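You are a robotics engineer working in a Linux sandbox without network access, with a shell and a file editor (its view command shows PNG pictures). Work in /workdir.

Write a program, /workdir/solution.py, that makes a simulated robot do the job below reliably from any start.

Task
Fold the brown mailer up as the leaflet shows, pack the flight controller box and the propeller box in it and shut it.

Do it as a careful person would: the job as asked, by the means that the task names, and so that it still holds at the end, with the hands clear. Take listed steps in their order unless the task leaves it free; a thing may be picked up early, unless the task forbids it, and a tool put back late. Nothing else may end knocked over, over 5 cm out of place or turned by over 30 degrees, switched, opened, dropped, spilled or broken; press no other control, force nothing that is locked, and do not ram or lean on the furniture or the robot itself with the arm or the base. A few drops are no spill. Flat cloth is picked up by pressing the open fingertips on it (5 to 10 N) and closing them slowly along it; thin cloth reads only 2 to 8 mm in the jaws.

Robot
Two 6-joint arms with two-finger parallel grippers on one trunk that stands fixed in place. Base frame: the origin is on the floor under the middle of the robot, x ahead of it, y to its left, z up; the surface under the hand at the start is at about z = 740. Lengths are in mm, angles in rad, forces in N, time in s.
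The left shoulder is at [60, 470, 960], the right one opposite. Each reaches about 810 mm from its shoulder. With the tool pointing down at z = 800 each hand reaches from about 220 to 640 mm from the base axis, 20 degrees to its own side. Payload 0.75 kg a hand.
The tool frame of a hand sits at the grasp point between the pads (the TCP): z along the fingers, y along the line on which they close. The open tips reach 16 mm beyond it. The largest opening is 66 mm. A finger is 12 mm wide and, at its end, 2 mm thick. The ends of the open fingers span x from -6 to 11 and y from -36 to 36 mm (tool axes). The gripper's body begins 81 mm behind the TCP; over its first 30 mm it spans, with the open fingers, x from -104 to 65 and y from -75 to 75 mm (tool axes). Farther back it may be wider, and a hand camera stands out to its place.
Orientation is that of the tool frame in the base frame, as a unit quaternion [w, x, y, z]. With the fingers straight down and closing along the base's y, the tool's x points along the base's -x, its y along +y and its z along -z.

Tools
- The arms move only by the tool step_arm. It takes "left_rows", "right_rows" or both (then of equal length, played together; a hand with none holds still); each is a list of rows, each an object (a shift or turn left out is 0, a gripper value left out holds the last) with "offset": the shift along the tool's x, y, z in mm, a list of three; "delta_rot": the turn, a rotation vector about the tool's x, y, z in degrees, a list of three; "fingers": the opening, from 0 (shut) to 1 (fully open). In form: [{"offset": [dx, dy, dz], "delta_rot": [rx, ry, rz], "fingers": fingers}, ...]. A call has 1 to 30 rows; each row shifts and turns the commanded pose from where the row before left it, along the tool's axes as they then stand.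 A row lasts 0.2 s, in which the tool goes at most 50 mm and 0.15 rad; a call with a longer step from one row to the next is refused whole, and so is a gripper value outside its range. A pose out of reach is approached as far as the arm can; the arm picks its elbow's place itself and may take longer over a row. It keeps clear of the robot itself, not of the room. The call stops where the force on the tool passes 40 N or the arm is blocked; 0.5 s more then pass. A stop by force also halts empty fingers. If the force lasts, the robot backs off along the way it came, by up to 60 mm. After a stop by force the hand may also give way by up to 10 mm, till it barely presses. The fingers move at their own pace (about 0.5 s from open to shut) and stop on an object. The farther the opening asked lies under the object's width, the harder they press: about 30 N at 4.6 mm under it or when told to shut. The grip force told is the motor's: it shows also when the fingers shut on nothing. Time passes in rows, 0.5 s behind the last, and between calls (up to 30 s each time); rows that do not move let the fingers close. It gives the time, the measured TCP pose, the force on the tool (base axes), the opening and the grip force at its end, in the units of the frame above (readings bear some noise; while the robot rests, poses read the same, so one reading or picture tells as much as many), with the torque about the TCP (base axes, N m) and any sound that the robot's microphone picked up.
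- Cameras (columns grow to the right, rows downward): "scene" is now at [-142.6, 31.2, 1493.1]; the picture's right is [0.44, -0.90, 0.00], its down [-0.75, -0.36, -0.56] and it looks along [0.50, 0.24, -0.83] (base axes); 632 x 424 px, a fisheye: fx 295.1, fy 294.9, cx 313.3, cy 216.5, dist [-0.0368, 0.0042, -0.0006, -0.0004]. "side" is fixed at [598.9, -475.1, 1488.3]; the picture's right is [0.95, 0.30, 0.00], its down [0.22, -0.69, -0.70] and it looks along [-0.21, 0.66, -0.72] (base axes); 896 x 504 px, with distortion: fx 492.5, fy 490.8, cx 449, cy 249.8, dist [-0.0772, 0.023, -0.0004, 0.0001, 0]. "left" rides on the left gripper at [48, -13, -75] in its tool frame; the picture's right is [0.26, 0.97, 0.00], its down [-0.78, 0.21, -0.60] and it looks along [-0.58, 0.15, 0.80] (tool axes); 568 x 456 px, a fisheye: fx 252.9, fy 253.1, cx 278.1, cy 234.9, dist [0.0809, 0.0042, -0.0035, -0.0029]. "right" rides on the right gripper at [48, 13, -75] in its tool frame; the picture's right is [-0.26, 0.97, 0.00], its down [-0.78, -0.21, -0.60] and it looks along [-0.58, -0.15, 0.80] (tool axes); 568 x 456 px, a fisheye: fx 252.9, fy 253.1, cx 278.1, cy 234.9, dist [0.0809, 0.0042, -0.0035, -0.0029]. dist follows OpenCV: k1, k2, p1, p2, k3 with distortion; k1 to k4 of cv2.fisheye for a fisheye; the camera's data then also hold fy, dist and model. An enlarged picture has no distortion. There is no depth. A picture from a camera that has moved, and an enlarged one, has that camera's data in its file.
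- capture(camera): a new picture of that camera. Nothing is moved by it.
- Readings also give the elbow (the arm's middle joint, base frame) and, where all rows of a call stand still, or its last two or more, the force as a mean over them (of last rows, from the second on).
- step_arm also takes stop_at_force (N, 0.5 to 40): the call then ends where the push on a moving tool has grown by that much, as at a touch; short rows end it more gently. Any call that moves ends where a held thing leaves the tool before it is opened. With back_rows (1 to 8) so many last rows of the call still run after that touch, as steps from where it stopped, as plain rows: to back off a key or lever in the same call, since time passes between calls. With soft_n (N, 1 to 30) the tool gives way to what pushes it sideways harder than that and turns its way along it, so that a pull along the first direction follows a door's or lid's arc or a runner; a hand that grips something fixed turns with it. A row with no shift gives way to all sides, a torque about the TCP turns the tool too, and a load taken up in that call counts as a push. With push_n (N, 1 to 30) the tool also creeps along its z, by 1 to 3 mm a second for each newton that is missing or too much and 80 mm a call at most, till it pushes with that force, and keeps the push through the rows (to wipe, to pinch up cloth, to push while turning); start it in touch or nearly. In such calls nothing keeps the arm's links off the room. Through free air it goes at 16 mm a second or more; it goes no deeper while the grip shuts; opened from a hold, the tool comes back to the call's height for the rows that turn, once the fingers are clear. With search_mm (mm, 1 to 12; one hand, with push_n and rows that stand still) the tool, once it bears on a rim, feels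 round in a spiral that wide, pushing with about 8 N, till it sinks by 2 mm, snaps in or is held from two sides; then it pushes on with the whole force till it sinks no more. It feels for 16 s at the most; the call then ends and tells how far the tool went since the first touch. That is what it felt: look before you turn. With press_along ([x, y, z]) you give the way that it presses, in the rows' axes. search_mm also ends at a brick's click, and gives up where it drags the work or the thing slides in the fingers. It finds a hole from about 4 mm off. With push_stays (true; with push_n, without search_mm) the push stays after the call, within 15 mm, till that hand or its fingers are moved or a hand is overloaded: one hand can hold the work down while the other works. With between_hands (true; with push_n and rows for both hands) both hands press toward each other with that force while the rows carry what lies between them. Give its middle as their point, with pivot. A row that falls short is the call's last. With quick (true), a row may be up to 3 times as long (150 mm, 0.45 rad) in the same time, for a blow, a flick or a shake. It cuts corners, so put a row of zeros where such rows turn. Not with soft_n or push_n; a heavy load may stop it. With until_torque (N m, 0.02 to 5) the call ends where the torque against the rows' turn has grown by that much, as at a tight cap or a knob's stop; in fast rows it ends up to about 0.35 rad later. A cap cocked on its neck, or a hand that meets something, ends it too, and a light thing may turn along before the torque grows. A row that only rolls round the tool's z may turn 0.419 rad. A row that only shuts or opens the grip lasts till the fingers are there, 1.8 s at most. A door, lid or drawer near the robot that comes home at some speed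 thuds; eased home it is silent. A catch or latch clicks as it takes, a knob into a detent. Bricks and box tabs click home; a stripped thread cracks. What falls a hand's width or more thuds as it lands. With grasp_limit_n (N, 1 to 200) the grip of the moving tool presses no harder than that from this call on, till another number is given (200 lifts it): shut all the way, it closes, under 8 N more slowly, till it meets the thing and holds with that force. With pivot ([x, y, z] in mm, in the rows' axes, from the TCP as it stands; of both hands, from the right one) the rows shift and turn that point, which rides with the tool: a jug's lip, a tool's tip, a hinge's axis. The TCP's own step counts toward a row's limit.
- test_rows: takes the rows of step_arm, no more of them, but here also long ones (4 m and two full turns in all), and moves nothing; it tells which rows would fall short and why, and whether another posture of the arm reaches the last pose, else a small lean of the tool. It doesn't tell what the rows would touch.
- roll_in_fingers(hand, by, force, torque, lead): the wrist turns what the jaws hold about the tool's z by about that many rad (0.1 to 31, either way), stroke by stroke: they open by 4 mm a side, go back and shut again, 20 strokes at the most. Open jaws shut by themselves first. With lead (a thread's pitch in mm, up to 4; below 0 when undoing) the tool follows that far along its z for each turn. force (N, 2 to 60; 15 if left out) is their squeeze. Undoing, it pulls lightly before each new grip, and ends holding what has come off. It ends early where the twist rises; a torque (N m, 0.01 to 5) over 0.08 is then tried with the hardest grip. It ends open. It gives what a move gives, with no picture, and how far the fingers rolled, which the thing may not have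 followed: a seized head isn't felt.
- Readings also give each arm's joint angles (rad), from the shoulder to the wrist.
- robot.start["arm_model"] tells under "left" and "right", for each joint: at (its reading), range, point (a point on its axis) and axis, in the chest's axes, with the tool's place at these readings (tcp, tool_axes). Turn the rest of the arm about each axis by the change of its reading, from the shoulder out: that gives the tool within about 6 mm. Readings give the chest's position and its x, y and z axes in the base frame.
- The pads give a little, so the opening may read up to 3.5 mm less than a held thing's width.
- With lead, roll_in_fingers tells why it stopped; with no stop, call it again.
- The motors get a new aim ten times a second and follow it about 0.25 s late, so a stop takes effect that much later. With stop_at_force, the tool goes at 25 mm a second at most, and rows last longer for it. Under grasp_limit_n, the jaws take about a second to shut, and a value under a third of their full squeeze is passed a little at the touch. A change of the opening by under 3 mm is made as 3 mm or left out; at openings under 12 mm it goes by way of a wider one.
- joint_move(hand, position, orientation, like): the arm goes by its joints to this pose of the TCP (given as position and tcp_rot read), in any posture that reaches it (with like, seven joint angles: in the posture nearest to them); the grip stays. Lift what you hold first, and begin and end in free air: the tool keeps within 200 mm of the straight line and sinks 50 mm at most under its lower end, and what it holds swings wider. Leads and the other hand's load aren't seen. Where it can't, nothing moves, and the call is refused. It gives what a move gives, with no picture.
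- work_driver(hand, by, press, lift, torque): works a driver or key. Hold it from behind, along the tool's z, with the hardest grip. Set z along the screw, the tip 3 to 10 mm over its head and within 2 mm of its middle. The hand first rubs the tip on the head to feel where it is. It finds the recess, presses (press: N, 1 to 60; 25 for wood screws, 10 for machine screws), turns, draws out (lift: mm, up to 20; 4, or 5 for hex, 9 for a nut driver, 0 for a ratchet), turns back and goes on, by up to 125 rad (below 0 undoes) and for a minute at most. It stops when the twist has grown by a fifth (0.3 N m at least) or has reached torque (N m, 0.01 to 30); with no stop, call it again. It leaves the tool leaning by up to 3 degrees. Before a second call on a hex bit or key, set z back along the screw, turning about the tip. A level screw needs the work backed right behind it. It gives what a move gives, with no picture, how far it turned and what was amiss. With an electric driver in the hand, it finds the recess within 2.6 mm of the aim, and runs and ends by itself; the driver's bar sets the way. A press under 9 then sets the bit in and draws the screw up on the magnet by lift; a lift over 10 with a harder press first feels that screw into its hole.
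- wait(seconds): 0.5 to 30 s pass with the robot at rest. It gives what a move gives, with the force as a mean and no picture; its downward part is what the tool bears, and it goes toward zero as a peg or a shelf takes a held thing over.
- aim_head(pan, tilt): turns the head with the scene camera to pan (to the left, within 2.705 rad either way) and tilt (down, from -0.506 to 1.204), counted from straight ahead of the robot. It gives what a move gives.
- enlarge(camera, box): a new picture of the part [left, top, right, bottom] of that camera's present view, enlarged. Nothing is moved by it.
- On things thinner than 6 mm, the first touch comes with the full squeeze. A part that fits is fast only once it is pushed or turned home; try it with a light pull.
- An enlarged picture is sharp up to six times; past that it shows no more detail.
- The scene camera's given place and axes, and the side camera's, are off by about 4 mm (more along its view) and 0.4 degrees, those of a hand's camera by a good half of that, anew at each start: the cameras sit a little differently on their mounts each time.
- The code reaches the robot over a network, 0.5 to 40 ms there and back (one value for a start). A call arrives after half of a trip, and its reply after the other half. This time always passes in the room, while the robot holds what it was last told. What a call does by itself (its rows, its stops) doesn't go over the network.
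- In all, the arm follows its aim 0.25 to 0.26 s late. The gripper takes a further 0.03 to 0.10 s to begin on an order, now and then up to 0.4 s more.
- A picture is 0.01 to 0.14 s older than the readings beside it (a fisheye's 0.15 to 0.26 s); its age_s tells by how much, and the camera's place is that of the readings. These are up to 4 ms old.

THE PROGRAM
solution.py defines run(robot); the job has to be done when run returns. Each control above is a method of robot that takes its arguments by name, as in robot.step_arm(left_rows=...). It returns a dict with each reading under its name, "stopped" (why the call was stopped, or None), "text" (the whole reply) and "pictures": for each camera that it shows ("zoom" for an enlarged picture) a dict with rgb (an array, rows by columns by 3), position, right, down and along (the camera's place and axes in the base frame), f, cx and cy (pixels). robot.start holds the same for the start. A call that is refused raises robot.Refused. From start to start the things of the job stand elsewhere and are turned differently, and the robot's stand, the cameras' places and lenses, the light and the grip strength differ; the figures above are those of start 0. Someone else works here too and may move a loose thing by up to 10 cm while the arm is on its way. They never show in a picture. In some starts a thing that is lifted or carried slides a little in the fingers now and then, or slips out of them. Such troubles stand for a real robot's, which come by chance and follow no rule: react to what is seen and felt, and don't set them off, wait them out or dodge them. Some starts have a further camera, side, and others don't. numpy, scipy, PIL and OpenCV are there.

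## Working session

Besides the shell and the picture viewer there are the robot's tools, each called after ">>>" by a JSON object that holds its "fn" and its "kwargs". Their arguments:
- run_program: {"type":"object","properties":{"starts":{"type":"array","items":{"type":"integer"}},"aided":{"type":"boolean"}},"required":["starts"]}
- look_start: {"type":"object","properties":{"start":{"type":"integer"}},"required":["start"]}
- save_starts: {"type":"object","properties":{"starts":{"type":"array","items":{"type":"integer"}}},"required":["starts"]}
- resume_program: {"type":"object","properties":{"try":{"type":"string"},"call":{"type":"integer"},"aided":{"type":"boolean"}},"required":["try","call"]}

Start 0 reads:
time_s: 0.0
left_position: [362.2, 261.8, 1064.5]
left_tcp_rot: [-0.009, 0.001, 1.0, 0.006]
left_contact_force: [0.2, -0.1, -0.6]
left_wrist_torque: [-0.01, -0.02, -0.01]
left_finger_gap: 65.9
left_finger_force: 0.0
left_joint angles: [0.604, 0.04, 0.0, 1.508, 0.0, 1.616, 0.602]
left_elbow: [118.9, 429.1, 1257.1]
right_position: [284.6, -43.2, 1063.8]
right_tcp_rot: [-0.005, -0.004, 1.0, -0.01]
right_contact_force: [0.4, -0.4, -0.9]
right_wrist_torque: [0.04, -0.05, -0.01]
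right_finger_gap: 65.9
right_finger_force: 0.1
right_joint angles: [1.086, 0.494, 0.0, 0.85, 0.002, 1.82, 1.077]
right_elbow: [151.0, -298.2, 1196.0]
chest position: [-0.0, 0.0, 959.9]
chest axes: [[1.0, 0.0, 0.0], [0.0, 1.0, 0.0], [0.0, 0.0, 1.0]]
head pan, tilt: [0.452, 0.981]
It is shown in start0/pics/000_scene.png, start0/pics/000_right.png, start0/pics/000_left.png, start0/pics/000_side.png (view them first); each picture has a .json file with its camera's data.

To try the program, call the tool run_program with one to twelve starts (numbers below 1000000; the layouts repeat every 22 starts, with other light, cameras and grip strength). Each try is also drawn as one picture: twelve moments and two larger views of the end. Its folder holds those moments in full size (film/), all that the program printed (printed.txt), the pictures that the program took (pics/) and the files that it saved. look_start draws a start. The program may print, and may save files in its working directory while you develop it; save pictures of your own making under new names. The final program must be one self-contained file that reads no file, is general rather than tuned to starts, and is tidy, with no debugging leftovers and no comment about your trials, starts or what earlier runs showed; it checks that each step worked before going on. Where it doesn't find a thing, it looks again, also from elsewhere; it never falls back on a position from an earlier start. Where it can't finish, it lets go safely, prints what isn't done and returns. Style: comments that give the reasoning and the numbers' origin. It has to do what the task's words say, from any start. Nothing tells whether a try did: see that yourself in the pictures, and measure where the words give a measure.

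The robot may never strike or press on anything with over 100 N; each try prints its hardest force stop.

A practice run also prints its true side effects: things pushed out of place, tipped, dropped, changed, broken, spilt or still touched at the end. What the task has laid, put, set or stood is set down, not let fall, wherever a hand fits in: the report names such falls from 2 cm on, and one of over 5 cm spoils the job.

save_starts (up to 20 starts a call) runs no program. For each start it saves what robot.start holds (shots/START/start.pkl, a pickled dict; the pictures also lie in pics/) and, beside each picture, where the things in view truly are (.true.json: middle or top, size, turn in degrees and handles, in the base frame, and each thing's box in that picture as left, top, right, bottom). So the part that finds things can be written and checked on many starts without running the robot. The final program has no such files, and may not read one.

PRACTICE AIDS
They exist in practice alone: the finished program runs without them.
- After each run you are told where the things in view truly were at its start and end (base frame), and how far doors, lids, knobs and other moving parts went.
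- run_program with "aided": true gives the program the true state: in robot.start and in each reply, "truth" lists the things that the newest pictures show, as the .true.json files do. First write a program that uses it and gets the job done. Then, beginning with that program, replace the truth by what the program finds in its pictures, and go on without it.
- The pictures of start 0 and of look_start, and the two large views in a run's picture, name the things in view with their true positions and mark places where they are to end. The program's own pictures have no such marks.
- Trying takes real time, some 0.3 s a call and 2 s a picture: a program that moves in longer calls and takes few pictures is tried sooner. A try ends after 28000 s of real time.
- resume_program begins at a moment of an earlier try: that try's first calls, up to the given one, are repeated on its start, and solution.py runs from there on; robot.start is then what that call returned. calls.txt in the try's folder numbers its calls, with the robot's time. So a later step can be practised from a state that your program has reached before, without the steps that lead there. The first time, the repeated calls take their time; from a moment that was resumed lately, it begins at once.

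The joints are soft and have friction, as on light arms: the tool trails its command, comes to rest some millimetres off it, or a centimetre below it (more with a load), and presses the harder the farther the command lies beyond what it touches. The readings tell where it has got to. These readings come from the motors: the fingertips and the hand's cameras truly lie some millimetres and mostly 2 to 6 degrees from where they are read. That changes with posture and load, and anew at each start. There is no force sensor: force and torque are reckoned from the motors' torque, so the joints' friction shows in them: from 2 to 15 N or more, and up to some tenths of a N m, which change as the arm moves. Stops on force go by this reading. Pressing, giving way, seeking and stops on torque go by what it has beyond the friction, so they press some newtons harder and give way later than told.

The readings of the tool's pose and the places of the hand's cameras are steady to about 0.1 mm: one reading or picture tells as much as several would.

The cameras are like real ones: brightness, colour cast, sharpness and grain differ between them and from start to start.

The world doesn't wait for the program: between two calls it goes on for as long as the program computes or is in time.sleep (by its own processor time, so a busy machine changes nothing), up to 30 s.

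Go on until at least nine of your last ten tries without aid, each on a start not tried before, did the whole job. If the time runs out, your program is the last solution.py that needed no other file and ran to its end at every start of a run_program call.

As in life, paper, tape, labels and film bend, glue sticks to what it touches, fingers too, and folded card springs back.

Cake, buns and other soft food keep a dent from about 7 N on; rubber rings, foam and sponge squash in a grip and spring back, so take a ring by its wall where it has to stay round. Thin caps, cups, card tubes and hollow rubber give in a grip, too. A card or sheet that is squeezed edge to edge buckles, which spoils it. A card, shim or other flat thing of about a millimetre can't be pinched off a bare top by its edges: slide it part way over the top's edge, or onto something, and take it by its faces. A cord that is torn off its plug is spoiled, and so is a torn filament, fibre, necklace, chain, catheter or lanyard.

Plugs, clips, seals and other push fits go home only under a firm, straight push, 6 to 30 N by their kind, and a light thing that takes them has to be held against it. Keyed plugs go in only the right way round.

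```bash
cd /workdir; ls -laR . | head -100; nproc; free -g; python3 -V
```

```text
.:
total 16
drwxr-xr-x  4 agent agent 4096 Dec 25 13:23 .
drwxr-xr-x 22 root  root  4096 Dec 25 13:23 ..
drwxr-xr-x  2 agent agent 4096 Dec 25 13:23 pics
drwxr-xr-x  3 agent agent 4096 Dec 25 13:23 start0

./pics:
total 8
drwxr-xr-x 2 agent agent 4096 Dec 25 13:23 .
drwxr-xr-x 4 agent agent 4096 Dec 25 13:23 ..

./start0:
total 12
drwxr-xr-x 3 agent agent 4096 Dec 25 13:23 .
drwxr-xr-x 4 agent agent 4096 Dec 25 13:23 ..
drwxr-xr-x 2 agent agent 4096 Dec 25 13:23 pics

./start0/pics:
total 1788
drwxr-xr-x 2 agent agent   4096 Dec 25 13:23 .
drwxr-xr-x 3 agent agent   4096 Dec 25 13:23 ..
-rw-r--r-- 1 agent agent    273 Jan  1  1970 000_left.json
-rw-r--r-- 1 agent agent 348478 Jan  1  1970 000_left.png
-rw-r--r-- 1 agent agent    275 Jan  1  1970 000_right.json
-rw-r--r-- 1 agent agent 370196 Jan  1  1970 000_right.png
-rw-r--r-- 1 agent agent    273 Jan  1  1970 000_scene.json
-rw-r--r-- 1 agent agent 423463 Jan  1  1970 000_scene.png
-rw-r--r-- 1 agent agent    272 Jan  1  1970 000_side.json
-rw-r--r-- 1 agent agent 652325 Jan  1  1970 000_side.png
2
               total        used        free      shared  buff/cache   available
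Mem:               3           0           3           0           0           3
Swap:              0           0           0
Python 3.13.15
```

View /workdir/start0/pics/000_scene.png

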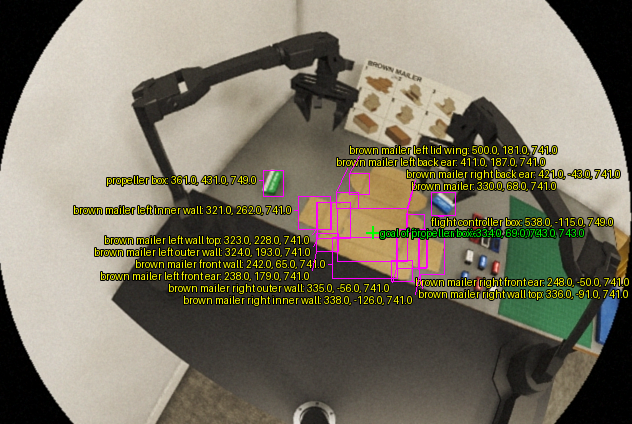

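View /workdir/start0/pics/000_side.png

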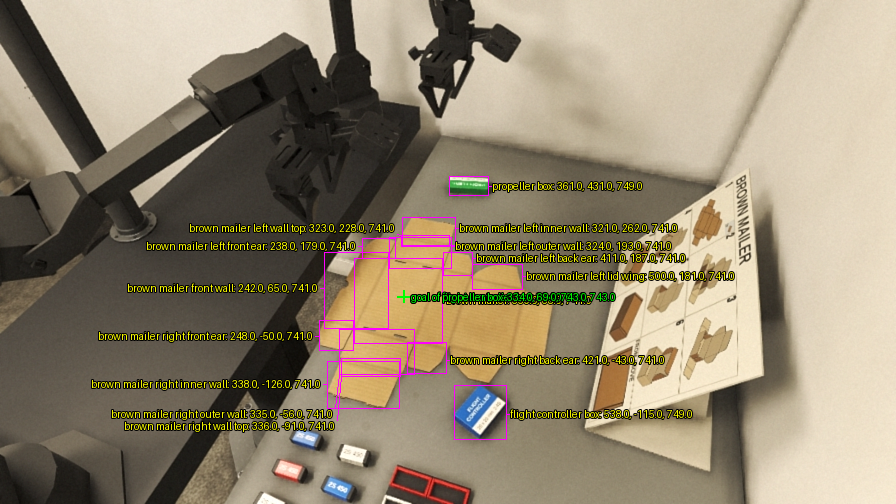

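View /workdir/start0/pics/000_left.png

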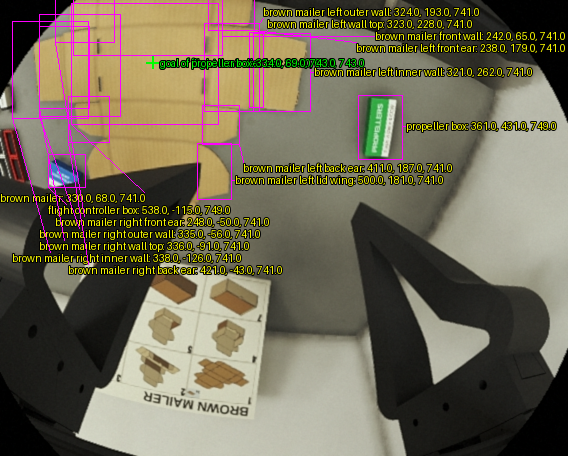

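View /workdir/start0/pics/000_right.png

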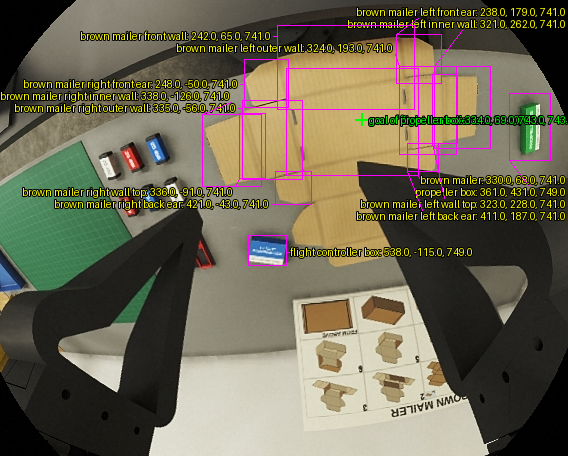

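>>> {"fn": "save_starts", "kwargs": {"starts": [0,1,2,3,4,5,6,7,8,9,10,11,12,13,14,15,16,17,18,19]}}

```text
shots/0: start.pkl, pics/000_scene.true.json, pics/000_right.true.json, pics/000_left.true.json, pics/000_side.true.json
shots/1: start.pkl, pics/000_scene.true.json, pics/000_right.true.json, pics/000_left.true.json, pics/000_side.true.json
shots/2: start.pkl, pics/000_scene.true.json, pics/000_right.true.json, pics/000_left.true.json, pics/000_side.true.json
shots/3: start.pkl, pics/000_scene.true.json, pics/000_right.true.json, pics/000_left.true.json, pics/000_side.true.json
shots/4: start.pkl, pics/000_scene.true.json, pics/000_right.true.json, pics/000_left.true.json, pics/000_side.true.json
shots/5: start.pkl, pics/000_scene.true.json, pics/000_right.true.json, pics/000_left.true.json, pics/000_side.true.json
shots/6: start.pkl, pics/000_scene.true.json, pics/000_right.true.json, pics/000_left.true.json, pics/000_side.true.json
shots/7: start.pkl, pics/000_scene.true.json, pics/000_right.true.json, pics/000_left.true.json, pics/000_side.true.json
shots/8: start.pkl, pics/000_scene.true.json, pics/000_right.true.json, pics/000_left.true.json, pics/000_side.true.json
shots/9: start.pkl, pics/000_scene.true.json, pics/000_right.true.json, pics/000_left.true.json, pics/000_side.true.json
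shots/10: start.pkl, pics/000_scene.true.json, pics/000_right.true.json, pics/000_left.true.json, pics/000_side.true.json
shots/11: start.pkl, pics/000_scene.true.json, pics/000_right.true.json, pics/000_left.true.json, pics/000_side.true.json
shots/12: start.pkl, pics/000_scene.true.json, pics/000_right.true.json, pics/000_left.true.json, pics/000_side.true.json
shots/13: start.pkl, pics/000_scene.true.json, pics/000_right.true.json, pics/000_left.true.json, pics/000_side.true.json
shots/14: start.pkl, pics/000_scene.true.json, pics/000_right.true.json, pics/000_left.true.json, pics/000_side.true.json
shots/15: start.pkl, pics/000_scene.true.json, pics/000_right.true.json, pics/000_left.true.json, pics/000_side.true.json
shots/16: start.pkl, pics/000_scene.true.json, pics/000_right.true.json, pics/000_left.true.json, pics/000_side.true.json
shots/17: start.pkl, pics/000_scene.true.json, pics/000_right.true.json, pics/000_left.true.json, pics/000_side.true.json
shots/18: start.pkl, pics/000_scene.true.json, pics/000_right.true.json, pics/000_left.true.json, pics/000_side.true.json
shots/19: start.pkl, pics/000_scene.true.json, pics/000_right.true.json, pics/000_left.true.json, pics/000_side.true.json
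```

```bash
cd /workdir; cat start0/pics/*.json; pip list 2>/dev/null
```

```text
{"position": [315.2, 248.0, 1139.6], "right": [-0.2534, 0.9672, 0.0169], "down": [0.7859, 0.1957, 0.5865], "along": [0.5639, 0.1618, -0.8098], "f": 252.9, "cx": 278.1, "cy": 234.9, "fy": 253.1, "dist": [0.0809, 0.0042, -0.0035, -0.0029], "model": "fisheye", "age_s": 0.208}{"position": [237.4, -29.8, 1139.3], "right": [0.2487, 0.9684, -0.0208], "down": [0.7832, -0.1884, 0.5925], "along": [0.5699, -0.1637, -0.8053], "f": 252.9, "cx": 278.1, "cy": 234.9, "fy": 253.1, "dist": [0.0809, 0.0042, -0.0035, -0.0029], "model": "fisheye", "age_s": 0.236}{"position": [-142.6, 31.2, 1493.1], "right": [0.4368, -0.8996, 0.0], "down": [-0.7477, -0.3631, -0.556], "along": [0.5002, 0.2429, -0.8312], "f": 295.1, "cx": 313.3, "cy": 216.5, "fy": 294.9, "dist": [-0.0368, 0.0042, -0.0006, -0.0004], "model": "fisheye", "age_s": 0.229}{"position": [598.9, -475.1, 1488.3], "right": [0.9534, 0.3018, 0.0], "down": [0.2168, -0.6851, -0.6955], "along": [-0.2099, 0.663, -0.7186], "f": 492.5, "cx": 449.0, "cy": 249.8, "fy": 490.8, "dist": [-0.0772, 0.023, -0.0004, 0.0001, 0], "model": "radial", "age_s": 0.02}
```

>>> {"fn": "save_starts", "kwargs": {"starts": [20,21,22,23]}}

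```text
shots/20: start.pkl, pics/000_scene.true.json, pics/000_right.true.json, pics/000_left.true.json, pics/000_side.true.json
shots/21: start.pkl, pics/000_scene.true.json, pics/000_right.true.json, pics/000_left.true.json, pics/000_side.true.json
shots/22: start.pkl, pics/000_scene.true.json, pics/000_right.true.json, pics/000_left.true.json, pics/000_side.true.json
shots/23: start.pkl, pics/000_scene.true.json, pics/000_right.true.json, pics/000_left.true.json, pics/000_side.true.json
```

```bash
cd /workdir; ls shots/0/pics shots/1/pics; python3 -c "
import json
for c in ['scene','side','left','right']:
    d=json.load(open(f'shots/0/pics/000_{c}.true.json'))
    print(c)
    for t in (d if isinstance(d,list) else d.items()): print('  ',t)
"; python3 -c "
import pickle
s=pickle.load(open('shots/0/start.pkl','rb'))
for k,v in s.items():
    if k=='pictures':
        for c,p in v.items(): print(c,{a:(b if a!='rgb' else b.shape) for a,b in p.items()})
    else: print(k,':',v)
"; python3 -c "import cv2, scipy, numpy; print(cv2.__version__, scipy.__version__, numpy.__version__)"; python3 -c "import matplotlib" ; python3 -c "import mujoco"; which gcc g++ cc
```

```text
shots/0/pics:
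000_left.json
000_left.png
000_left.true.json
000_right.json
000_right.png
000_right.true.json
000_scene.json
000_scene.png
000_scene.true.json
000_side.json
000_side.png
000_side.true.json

shots/1/pics:
000_left.json
000_left.png
000_left.true.json
000_right.json
000_right.png
000_right.true.json
000_scene.json
000_scene.png
000_scene.true.json
000_side.json
000_side.png
000_side.true.json
scene
   ('time_s', 0.0)
   ('things', [{'name': 'brown mailer', 'centre': [330.0, 68.0, 741.0], 'size': [186.0, 113.0, 3.0], 'yaw': -88.0, 'tilt': 0, 'foot_top_z': [740.0, 743.0], 'box': [337, 208, 407, 261]}, {'name': 'flight controller box', 'centre': [538.0, -115.0, 749.0], 'size': [68.0, 52.0, 18.0], 'yaw': 69.0, 'tilt': 0, 'foot_top_z': [740.0, 758.0], 'box': [431, 192, 455, 215]}, {'name': 'brown mailer inside', 'top': [334.0, 69.0, 743.0], 'size': [142.0, 86.0], 'yaw': -88.0}, {'name': 'propeller box', 'centre': [361.0, 431.0, 749.0], 'size': [92.0, 40.0, 18.0], 'yaw': -167.0, 'tilt': 0, 'foot_top_z': [740.0, 758.0], 'box': [263, 170, 283, 196]}, {'name': 'brown mailer right front ear', 'centre': [248.0, -50.0, 741.0], 'handles': [[253.0, -69.0, 741.0]], 'moves': 'turns', 'axis': [-1.0, -0.04, 0.0], 'pivot': [245.0, -25.0, 741.0], 'now': -0.0, 'shut_open': [90.0, 0.0], 'box': [391, 260, 412, 281]}, {'name': 'brown mailer left inner wall', 'centre': [321.0, 262.0, 741.0], 'handles': [[320.0, 286.0, 741.0]], 'moves': 'turns', 'axis': [1.0, 0.04, 0.0], 'pivot': [323.0, 231.0, 741.0], 'now': 0.0, 'shut_open': [90.0, 0.0], 'box': [298, 196, 330, 229]}, {'name': 'brown mailer right outer wall', 'centre': [335.0, -56.0, 741.0], 'moves': 'turns', 'axis': [-1.0, -0.04, 0.0], 'pivot': [334.0, -25.0, 741.0], 'now': -0.0, 'shut_open': [90.0, 0.0], 'box': [396, 229, 426, 268]}, {'name': 'brown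 mailer left wall top', 'centre': [323.0, 228.0, 741.0], 'moves': 'turns', 'axis': [1.0, 0.04, 0.0], 'pivot': [323.0, 225.0, 741.0], 'now': 0.0, 'shut_open': [90.0, 0.0], 'box': [316, 202, 331, 229]}, {'name': 'brown mailer right wall top', 'centre': [336.0, -91.0, 741.0], 'moves': 'turns', 'axis': [-1.0, -0.04, 0.0], 'pivot': [336.0, -88.0, 741.0], 'now': 0.0, 'shut_open': [90.0, 0.0], 'box': [418, 237, 427, 267]}, {'name': 'brown mailer left outer wall', 'centre': [324.0, 193.0, 741.0], 'moves': 'turns', 'axis': [1.0, 0.04, 0.0], 'pivot': [326.0, 162.0, 741.0], 'now': -0.0, 'shut_open': [90.0, 0.0], 'box': [317, 202, 350, 238]}, {'name': 'brown mailer left back ear', 'centre': [411.0, 187.0, 741.0], 'handles': [[406.0, 206.0, 741.0]], 'moves': 'turns', 'axis': [1.0, 0.04, 0.0], 'pivot': [414.0, 162.0, 741.0], 'now': 0.0, 'shut_open': [90.0, 0.0], 'box': [336, 192, 358, 208]}, {'name': 'brown mailer right inner wall', 'centre': [338.0, -126.0, 741.0], 'handles': [[339.0, -149.0, 741.0]], 'moves': 'turns', 'axis': [-1.0, -0.04, 0.0], 'pivot': [337.0, -95.0, 741.0], 'now': 0.0, 'shut_open': [90.0, 0.0], 'box': [419, 236, 444, 274]}, {'name': 'brown mailer front wall', 'centre': [242.0, 65.0, 741.0], 'moves': 'turns', 'axis': [-0.04, 1.0, 0.0], 'pivot': [273.0, 66.0, 741.0], 'now': -0.0, 'shut_open': [90.0, 0.0], 'box': [332, 237, 397, 278]}, {'name': 'brown mailer right back ear', 'centre': [421.0, -43.0, 741.0], 'handles': [[418.0, -62.0, 741.0]], 'moves': 'turns', 'axis': [-1.0, -0.04, 0.0], 'pivot': [422.0, -18.0, 741.0], 'now': 0.0, 'shut_open': [90.0, 0.0], 'box': [406, 214, 424, 233]}, {'name': 'brown mailer left front ear', 'centre': [238.0, 179.0, 741.0], 'handles': [[241.0, 199.0, 741.0]], 'moves': 'turns', 'axis': [1.0, 0.04, 0.0], 'pivot': [237.0, 154.0, 741.0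], 'now': -0.0, 'shut_open': [90.0, 0.0], 'box': [316, 233, 338, 251]}, {'name': 'brown mailer left lid wing', 'centre': [500.0, 181.0, 741.0], 'handles': [[510.0, 204.0, 741.0]], 'moves': 'turns', 'axis': [1.0, 0.04, 0.0], 'pivot': [499.0, 158.0, 741.0], 'now': 0.0, 'shut_open': [90.0, 0.0], 'box': [349, 173, 369, 194]}])
side
   ('time_s', 0.0)
   ('things', [{'name': 'brown mailer', 'centre': [330.0, 68.0, 741.0], 'size': [186.0, 113.0, 3.0], 'yaw': -88.0, 'tilt': 0, 'foot_top_z': [740.0, 743.0], 'box': [354, 258, 442, 343]}, {'name': 'flight controller box', 'centre': [538.0, -115.0, 749.0], 'size': [68.0, 52.0, 18.0], 'yaw': 69.0, 'tilt': 0, 'foot_top_z': [740.0, 758.0], 'box': [454, 385, 506, 439]}, {'name': 'brown mailer inside', 'top': [334.0, 69.0, 743.0], 'size': [142.0, 86.0], 'yaw': -88.0}, {'name': 'propeller box', 'centre': [361.0, 431.0, 749.0], 'size': [92.0, 40.0, 18.0], 'yaw': -167.0, 'tilt': 0, 'foot_top_z': [740.0, 758.0], 'box': [449, 176, 488, 195]}, {'name': 'brown mailer right front ear', 'centre': [248.0, -50.0, 741.0], 'handles': [[253.0, -69.0, 741.0]], 'moves': 'turns', 'axis': [-1.0, -0.04, 0.0], 'pivot': [245.0, -25.0, 741.0], 'now': -0.0, 'shut_open': [90.0, 0.0], 'box': [319, 320, 353, 350]}, {'name': 'brown mailer left inner wall', 'centre': [321.0, 262.0, 741.0], 'handles': [[320.0, 286.0, 741.0]], 'moves': 'turns', 'axis': [1.0, 0.04, 0.0], 'pivot': [323.0, 231.0, 741.0], 'now': 0.0, 'shut_open': [90.0, 0.0], 'box': [402, 217, 455, 245]}, {'name': 'brown mailer right outer wall', 'centre': [335.0, -56.0, 741.0], 'moves': 'turns', 'axis': [-1.0, -0.04, 0.0], 'pivot': [334.0, -25.0, 741.0], 'now': -0.0, 'shut_open': [90.0, 0.0], 'box': [339, 329, 414, 374]}, {'name': 'brown mailer left wall top', 'centre': [323.0, 228.0, 741.0], 'moves':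 'turns', 'axis': [1.0, 0.04, 0.0], 'pivot': [323.0, 225.0, 741.0], 'now': 0.0, 'shut_open': [90.0, 0.0], 'box': [401, 235, 449, 246]}, {'name': 'brown mailer right wall top', 'centre': [336.0, -91.0, 741.0], 'moves': 'turns', 'axis': [-1.0, -0.04, 0.0], 'pivot': [336.0, -88.0, 741.0], 'now': 0.0, 'shut_open': [90.0, 0.0], 'box': [341, 358, 400, 376]}, {'name': 'brown mailer left outer wall', 'centre': [324.0, 193.0, 741.0], 'moves': 'turns', 'axis': [1.0, 0.04, 0.0], 'pivot': [326.0, 162.0, 741.0], 'now': -0.0, 'shut_open': [90.0, 0.0], 'box': [389, 237, 451, 268]}, {'name': 'brown mailer left back ear', 'centre': [411.0, 187.0, 741.0], 'handles': [[406.0, 206.0, 741.0]], 'moves': 'turns', 'axis': [1.0, 0.04, 0.0], 'pivot': [414.0, 162.0, 741.0], 'now': 0.0, 'shut_open': [90.0, 0.0], 'box': [443, 252, 472, 275]}, {'name': 'brown mailer right inner wall', 'centre': [338.0, -126.0, 741.0], 'handles': [[339.0, -149.0, 741.0]], 'moves': 'turns', 'axis': [-1.0, -0.04, 0.0], 'pivot': [337.0, -95.0, 741.0], 'now': 0.0, 'shut_open': [90.0, 0.0], 'box': [327, 361, 399, 408]}, {'name': 'brown mailer front wall', 'centre': [242.0, 65.0, 741.0], 'moves': 'turns', 'axis': [-0.04, 1.0, 0.0], 'pivot': [273.0, 66.0, 741.0], 'now': -0.0, 'shut_open': [90.0, 0.0], 'box': [324, 252, 388, 328]}, {'name': 'brown mailer right back ear', 'centre': [421.0, -43.0, 741.0], 'handles': [[418.0, -62.0, 741.0]], 'moves': 'turns', 'axis': [-1.0, -0.04, 0.0], 'pivot': [422.0, -18.0, 741.0], 'now': 0.0, 'shut_open': [90.0, 0.0], 'box': [407, 342, 446, 373]}, {'name': 'brown mailer left front ear', 'centre': [238.0, 179.0, 741.0], 'handles': [[241.0, 199.0, 741.0]], 'moves': 'turns', 'axis': [1.0, 0.04, 0.0], 'pivot': [237.0, 154.0, 741.0], 'now': -0.0, 'shut_open': [90.0, 0.0], 'box': [362, 238, 395, 258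]}, {'name': 'brown mailer left lid wing', 'centre': [500.0, 181.0, 741.0], 'handles': [[510.0, 204.0, 741.0]], 'moves': 'turns', 'axis': [1.0, 0.04, 0.0], 'pivot': [499.0, 158.0, 741.0], 'now': 0.0, 'shut_open': [90.0, 0.0], 'box': [472, 264, 522, 289]}])
left
   ('time_s', 0.0)
   ('things', [{'name': 'brown mailer', 'centre': [330.0, 68.0, 741.0], 'size': [186.0, 113.0, 3.0], 'yaw': -88.0, 'tilt': 0, 'foot_top_z': [740.0, 743.0], 'box': [71, 3, 218, 124]}, {'name': 'flight controller box', 'centre': [538.0, -115.0, 749.0], 'size': [68.0, 52.0, 18.0], 'yaw': 69.0, 'tilt': 0, 'foot_top_z': [740.0, 758.0], 'box': [48, 154, 85, 187]}, {'name': 'brown mailer inside', 'top': [334.0, 69.0, 743.0], 'size': [142.0, 86.0], 'yaw': -88.0}, {'name': 'propeller box', 'centre': [361.0, 431.0, 749.0], 'size': [92.0, 40.0, 18.0], 'yaw': -167.0, 'tilt': 0, 'foot_top_z': [740.0, 758.0], 'box': [358, 95, 402, 159]}, {'name': 'brown mailer right front ear', 'centre': [248.0, -50.0, 741.0], 'handles': [[253.0, -69.0, 741.0]], 'moves': 'turns', 'axis': [-1.0, -0.04, 0.0], 'pivot': [245.0, -25.0, 741.0], 'now': -0.0, 'shut_open': [90.0, 0.0], 'box': [55, -17, 114, 42]}, {'name': 'brown mailer left inner wall', 'centre': [321.0, 262.0, 741.0], 'handles': [[320.0, 286.0, 741.0]], 'moves': 'turns', 'axis': [1.0, 0.04, 0.0], 'pivot': [323.0, 231.0, 741.0], 'now': 0.0, 'shut_open': [90.0, 0.0], 'box': [253, 33, 310, 111]}, {'name': 'brown mailer right outer wall', 'centre': [335.0, -56.0, 741.0], 'moves': 'turns', 'axis': [-1.0, -0.04, 0.0], 'pivot': [334.0, -25.0, 741.0], 'now': -0.0, 'shut_open': [90.0, 0.0], 'box': [39, 14, 120, 116]}, {'name': 'brown mailer left wall top', 'centre': [323.0, 228.0, 741.0], 'moves': 'turns', 'axis': [1.0, 0.04, 0.0], 'pivot': [323.0, 225.0, 741.0], 'now': 0.0,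 'shut_open': [90.0, 0.0], 'box': [249, 32, 263, 107]}, {'name': 'brown mailer right wall top', 'centre': [336.0, -91.0, 741.0], 'moves': 'turns', 'axis': [-1.0, -0.04, 0.0], 'pivot': [336.0, -88.0, 741.0], 'now': 0.0, 'shut_open': [90.0, 0.0], 'box': [39, 26, 89, 108]}, {'name': 'brown mailer left outer wall', 'centre': [324.0, 193.0, 741.0], 'moves': 'turns', 'axis': [1.0, 0.04, 0.0], 'pivot': [326.0, 162.0, 741.0], 'now': -0.0, 'shut_open': [90.0, 0.0], 'box': [204, 23, 259, 111]}, {'name': 'brown mailer left back ear', 'centre': [411.0, 187.0, 741.0], 'handles': [[406.0, 206.0, 741.0]], 'moves': 'turns', 'axis': [1.0, 0.04, 0.0], 'pivot': [414.0, 162.0, 741.0], 'now': 0.0, 'shut_open': [90.0, 0.0], 'box': [202, 105, 239, 144]}, {'name': 'brown mailer right inner wall', 'centre': [338.0, -126.0, 741.0], 'handles': [[339.0, -149.0, 741.0]], 'moves': 'turns', 'axis': [-1.0, -0.04, 0.0], 'pivot': [337.0, -95.0, 741.0], 'now': 0.0, 'shut_open': [90.0, 0.0], 'box': [12, 21, 88, 118]}, {'name': 'brown mailer front wall', 'centre': [242.0, 65.0, 741.0], 'moves': 'turns', 'axis': [-0.04, 1.0, 0.0], 'pivot': [273.0, 66.0, 741.0], 'now': -0.0, 'shut_open': [90.0, 0.0], 'box': [73, -39, 222, 55]}, {'name': 'brown mailer right back ear', 'centre': [421.0, -43.0, 741.0], 'handles': [[418.0, -62.0, 741.0]], 'moves': 'turns', 'axis': [-1.0, -0.04, 0.0], 'pivot': [422.0, -18.0, 741.0], 'now': 0.0, 'shut_open': [90.0, 0.0], 'box': [68, 96, 109, 142]}, {'name': 'brown mailer left front ear', 'centre': [238.0, 179.0, 741.0], 'handles': [[241.0, 199.0, 741.0]], 'moves': 'turns', 'axis': [1.0, 0.04, 0.0], 'pivot': [237.0, 154.0, 741.0], 'now': -0.0, 'shut_open': [90.0, 0.0], 'box': [208, -20, 254, 30]}, {'name': 'brown mailer left lid wing', 'centre': [500.0, 181.0, 741.0], 'handles': [[510.0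, 204.0, 741.0]], 'moves': 'turns', 'axis': [1.0, 0.04, 0.0], 'pivot': [499.0, 158.0, 741.0], 'now': 0.0, 'shut_open': [90.0, 0.0], 'box': [197, 143, 231, 199]}])
right
   ('time_s', 0.0)
   ('things', [{'name': 'brown mailer', 'centre': [330.0, 68.0, 741.0], 'size': [186.0, 113.0, 3.0], 'yaw': -88.0, 'tilt': 0, 'foot_top_z': [740.0, 743.0], 'box': [286, 68, 418, 175]}, {'name': 'flight controller box', 'centre': [538.0, -115.0, 749.0], 'size': [68.0, 52.0, 18.0], 'yaw': 69.0, 'tilt': 0, 'foot_top_z': [740.0, 758.0], 'box': [248, 235, 286, 265]}, {'name': 'brown mailer inside', 'top': [334.0, 69.0, 743.0], 'size': [142.0, 86.0], 'yaw': -88.0}, {'name': 'propeller box', 'centre': [361.0, 431.0, 749.0], 'size': [92.0, 40.0, 18.0], 'yaw': -167.0, 'tilt': 0, 'foot_top_z': [740.0, 758.0], 'box': [509, 93, 550, 160]}, {'name': 'brown mailer right front ear', 'centre': [248.0, -50.0, 741.0], 'handles': [[253.0, -69.0, 741.0]], 'moves': 'turns', 'axis': [-1.0, -0.04, 0.0], 'pivot': [245.0, -25.0, 741.0], 'now': -0.0, 'shut_open': [90.0, 0.0], 'box': [244, 59, 288, 107]}, {'name': 'brown mailer left inner wall', 'centre': [321.0, 262.0, 741.0], 'handles': [[320.0, 286.0, 741.0]], 'moves': 'turns', 'axis': [1.0, 0.04, 0.0], 'pivot': [323.0, 231.0, 741.0], 'now': 0.0, 'shut_open': [90.0, 0.0], 'box': [434, 66, 490, 148]}, {'name': 'brown mailer right outer wall', 'centre': [335.0, -56.0, 741.0], 'moves': 'turns', 'axis': [-1.0, -0.04, 0.0], 'pivot': [334.0, -25.0, 741.0], 'now': -0.0, 'shut_open': [90.0, 0.0], 'box': [242, 100, 302, 179]}, {'name': 'brown mailer left wall top', 'centre': [323.0, 228.0, 741.0], 'moves': 'turns', 'axis': [1.0, 0.04, 0.0], 'pivot': [323.0, 225.0, 741.0], 'now': 0.0, 'shut_open': [90.0, 0.0], 'box': [432, 74, 457, 143]}, {'name': 'brown mailer right wall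 top', 'centre': [336.0, -91.0, 741.0], 'moves': 'turns', 'axis': [-1.0, -0.04, 0.0], 'pivot': [336.0, -88.0, 741.0], 'now': 0.0, 'shut_open': [90.0, 0.0], 'box': [239, 113, 265, 178]}, {'name': 'brown mailer left outer wall', 'centre': [324.0, 193.0, 741.0], 'moves': 'turns', 'axis': [1.0, 0.04, 0.0], 'pivot': [326.0, 162.0, 741.0], 'now': -0.0, 'shut_open': [90.0, 0.0], 'box': [399, 66, 456, 154]}, {'name': 'brown mailer left back ear', 'centre': [411.0, 187.0, 741.0], 'handles': [[406.0, 206.0, 741.0]], 'moves': 'turns', 'axis': [1.0, 0.04, 0.0], 'pivot': [414.0, 162.0, 741.0], 'now': 0.0, 'shut_open': [90.0, 0.0], 'box': [407, 143, 438, 171]}, {'name': 'brown mailer right inner wall', 'centre': [338.0, -126.0, 741.0], 'handles': [[339.0, -149.0, 741.0]], 'moves': 'turns', 'axis': [-1.0, -0.04, 0.0], 'pivot': [337.0, -95.0, 741.0], 'now': 0.0, 'shut_open': [90.0, 0.0], 'box': [202, 114, 261, 186]}, {'name': 'brown mailer front wall', 'centre': [242.0, 65.0, 741.0], 'moves': 'turns', 'axis': [-0.04, 1.0, 0.0], 'pivot': [273.0, 66.0, 741.0], 'now': -0.0, 'shut_open': [90.0, 0.0], 'box': [277, 25, 414, 109]}, {'name': 'brown mailer right back ear', 'centre': [421.0, -43.0, 741.0], 'handles': [[418.0, -62.0, 741.0]], 'moves': 'turns', 'axis': [-1.0, -0.04, 0.0], 'pivot': [422.0, -18.0, 741.0], 'now': 0.0, 'shut_open': [90.0, 0.0], 'box': [275, 171, 311, 204]}, {'name': 'brown mailer left front ear', 'centre': [238.0, 179.0, 741.0], 'handles': [[241.0, 199.0, 741.0]], 'moves': 'turns', 'axis': [1.0, 0.04, 0.0], 'pivot': [237.0, 154.0, 741.0], 'now': -0.0, 'shut_open': [90.0, 0.0], 'box': [396, 34, 441, 83]}, {'name': 'brown mailer left lid wing', 'centre': [500.0, 181.0, 741.0], 'handles': [[510.0, 204.0, 741.0]], 'moves': 'turns', 'axis': [1.0, 0.04, 0.0], 'pivot': [499.0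, 158.0, 741.0], 'now': 0.0, 'shut_open': [90.0, 0.0]}])
stopped : None
text : time_s: 0.0
left_position: [362.2, 261.8, 1064.5]
left_tcp_rot: [-0.009, 0.001, 1.0, 0.006]
left_contact_force: [0.2, -0.1, -0.6]
left_wrist_torque: [-0.01, -0.02, -0.01]
left_finger_gap: 65.9
left_finger_force: 0.0
left_joint angles: [0.604, 0.04, 0.0, 1.508, 0.0, 1.616, 0.602]
left_elbow: [118.9, 429.1, 1257.1]
right_position: [284.6, -43.2, 1063.8]
right_tcp_rot: [-0.005, -0.004, 1.0, -0.01]
right_contact_force: [0.4, -0.4, -0.9]
right_wrist_torque: [0.04, -0.05, -0.01]
right_finger_gap: 65.9
right_finger_force: 0.1
right_joint angles: [1.086, 0.494, 0.0, 0.85, 0.002, 1.82, 1.077]
right_elbow: [151.0, -298.2, 1196.0]
chest position: [-0.0, 0.0, 959.9]
chest axes: [[1.0, 0.0, 0.0], [0.0, 1.0, 0.0], [0.0, 0.0, 1.0]]
head pan, tilt: [0.452, 0.981]
time_s : 0.0
left_position : [362.2, 261.8, 1064.5]
left_tcp_rot : [-0.009, 0.001, 1.0, 0.006]
left_contact_force : [0.2, -0.1, -0.6]
left_wrist_torque : [-0.01, -0.02, -0.01]
left_finger_gap : 65.9
left_finger_force : 0.0
left_joint angles : [0.604, 0.04, 0.0, 1.508, 0.0, 1.616, 0.602]
left_elbow : [118.9, 429.1, 1257.1]
right_position : [284.6, -43.2, 1063.8]
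right_tcp_rot : [-0.005, -0.004, 1.0, -0.01]
right_contact_force : [0.4, -0.4, -0.9]
right_wrist_torque : [0.04, -0.05, -0.01]
right_finger_gap : 65.9
right_finger_force : 0.1
right_joint angles : [1.086, 0.494, 0.0, 0.85, 0.002, 1.82, 1.077]
right_elbow : [151.0, -298.2, 1196.0]
chest position : [-0.0, 0.0, 959.9]
chest axes : [[1.0, 0.0, 0.0], [0.0, 1.0, 0.0], [0.0, 0.0, 1.0]]
head pan, tilt : [0.452, 0.981]
scene {'position': array([-142.6,   31.2, 1493.1]), 'right': array([ 0.4368, -0.8996,  0.    ]), 'down': array([-0.7477, -0.3631, -0.556 ]), 'along': array([ 0.5002,  0.2429, -0.8312]), 'f': 295.1, 'cx': 313.3, 'cy': 216.5, 'fy': 294.9, 'dist': array([-0.0368,  0.0042, -0.0006, -0.0004]), 'model': 'fisheye', 'age_s': 0.229, 'rgb': (424, 632, 3)}
right {'position': array([ 237.4,  -29.8, 1139.3]), 'right': array([ 0.2487,  0.9684, -0.0208]), 'down': array([ 0.7832, -0.1884,  0.5925]), 'along': array([ 0.5699, -0.1637, -0.8053]), 'f': 252.9, 'cx': 278.1, 'cy': 234.9, 'fy': 253.1, 'dist': array([ 0.0809,  0.0042, -0.0035, -0.0029]), 'model': 'fisheye', 'age_s': 0.236, 'rgb': (456, 568, 3)}
left {'position': array([ 315.2,  248. , 1139.6]), 'right': array([-0.2534,  0.9672,  0.0169]), 'down': array([0.7859, 0.1957, 0.5865]), 'along': array([ 0.5639,  0.1618, -0.8098]), 'f': 252.9, 'cx': 278.1, 'cy': 234.9, 'fy': 253.1, 'dist': array([ 0.0809,  0.0042, -0.0035, -0.0029]), 'model': 'fisheye', 'age_s': 0.208, 'rgb': (456, 568, 3)}
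side {'position': array([ 598.9, -475.1, 1488.3]), 'right': array([0.9534, 0.3018, 0.    ]), 'down': array([ 0.2168, -0.6851, -0.6955]), 'along': array([-0.2099,  0.663 , -0.7186]), 'f': 492.5, 'cx': 449.0, 'cy': 249.8, 'fy': 490.8, 'dist': array([-0.0772,  0.023 , -0.0004,  0.0001,  0.    ]), 'model': 'radial', 'age_s': 0.02, 'rgb': (504, 896, 3)}
arm_model : {'left': {'at': [0.60388, 0.03944, 0.0, 1.50866, 0.0, 1.61565, 0.60127], 'range': [[-3.05433, 3.05433], [-1.81514, 1.22173], [0.0, 0.0], [0.03491, 3.10669], [-3.05433, 3.05433], [-1.8326, 2.19911], [-3.05433, 3.05433]], 'point': [[60.0, 470.0, -48.0], [60.0, 470.0, 0.0], [60.0, 470.0, 0.0], [118.7, 429.5, 297.4], [283.3, 315.9, 301.9], [365.6, 259.2, 304.2], [363.7, 260.5, 199.5]], 'axis': [[0.0, 0.0, -1.0], [0.5679, 0.8231, 0.0], [0.0, 0.0, 0.0], [0.5679, 0.8231, 0.0], [-0.8229, 0.5677, -0.0227], [0.5679, 0.8231, -0.0001], [0.0183, -0.0125, 0.9998]], 'slides': [False, False, False, False, False, False, False], 'tcp': [362.0, 261.7, 104.5], 'tool_axes': [[-0.9998, 0.0017, 0.0175], [0.0019, 0.9999, 0.0125], [-0.0175, 0.0125, -0.9998]]}, 'right': {'at': [1.08577, 0.4934, 0.0, 0.85067, 0.0014, 1.82055, 1.07739], 'range': [[-3.05433, 3.05433], [-1.81514, 1.22173], [0.0, 0.0], [0.03491, 3.10669], [-3.05433, 3.05433], [-1.8326, 2.19911], [-3.05433, 3.05433]], 'point': [[60.0, -470.0, -48.1], [60.0, -470.0, 0.0], [60.0, -470.0, 0.0], [150.7, -297.9, 236.0], [241.6, -125.5, 281.0], [287.0, -39.3, 303.5], [285.7, -41.4, 198.8]], 'axis': [[0.0, 0.0, 1.0], [-0.8847, 0.4662, 0.0], [0.0, 0.0, 0.0], [-0.8847, 0.4662, 0.0], [0.4543, 0.862, 0.2249], [-0.8848, 0.4659, 0.0014], [-0.0119, -0.0196, -0.9997]], 'slides': [False, False, False, False, False, False, False], 'tcp': [284.7, -43.2, 103.8], 'tool_axes': [[-0.9999, -0.0079, 0.0112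], [-0.0081, 0.9998, -0.0195], [-0.0111, -0.0196, -0.9997]]}}
4.12.0 1.16.1 2.3.5Traceback (most recent call last):
  File "<string>", line 1, in <module>
    import matplotlib
ModuleNotFoundError: No module named 'matplotlib'
which: no gcc in (/usr/local/sbin:/usr/local/bin:/usr/sbin:/usr/bin:/sbin:/bin)
which: no g++ in (/usr/local/sbin:/usr/local/bin:/usr/sbin:/usr/bin:/sbin:/bin)
which: no cc in (/usr/local/sbin:/usr/local/bin:/usr/sbin:/usr/bin:/sbin:/bin)
```

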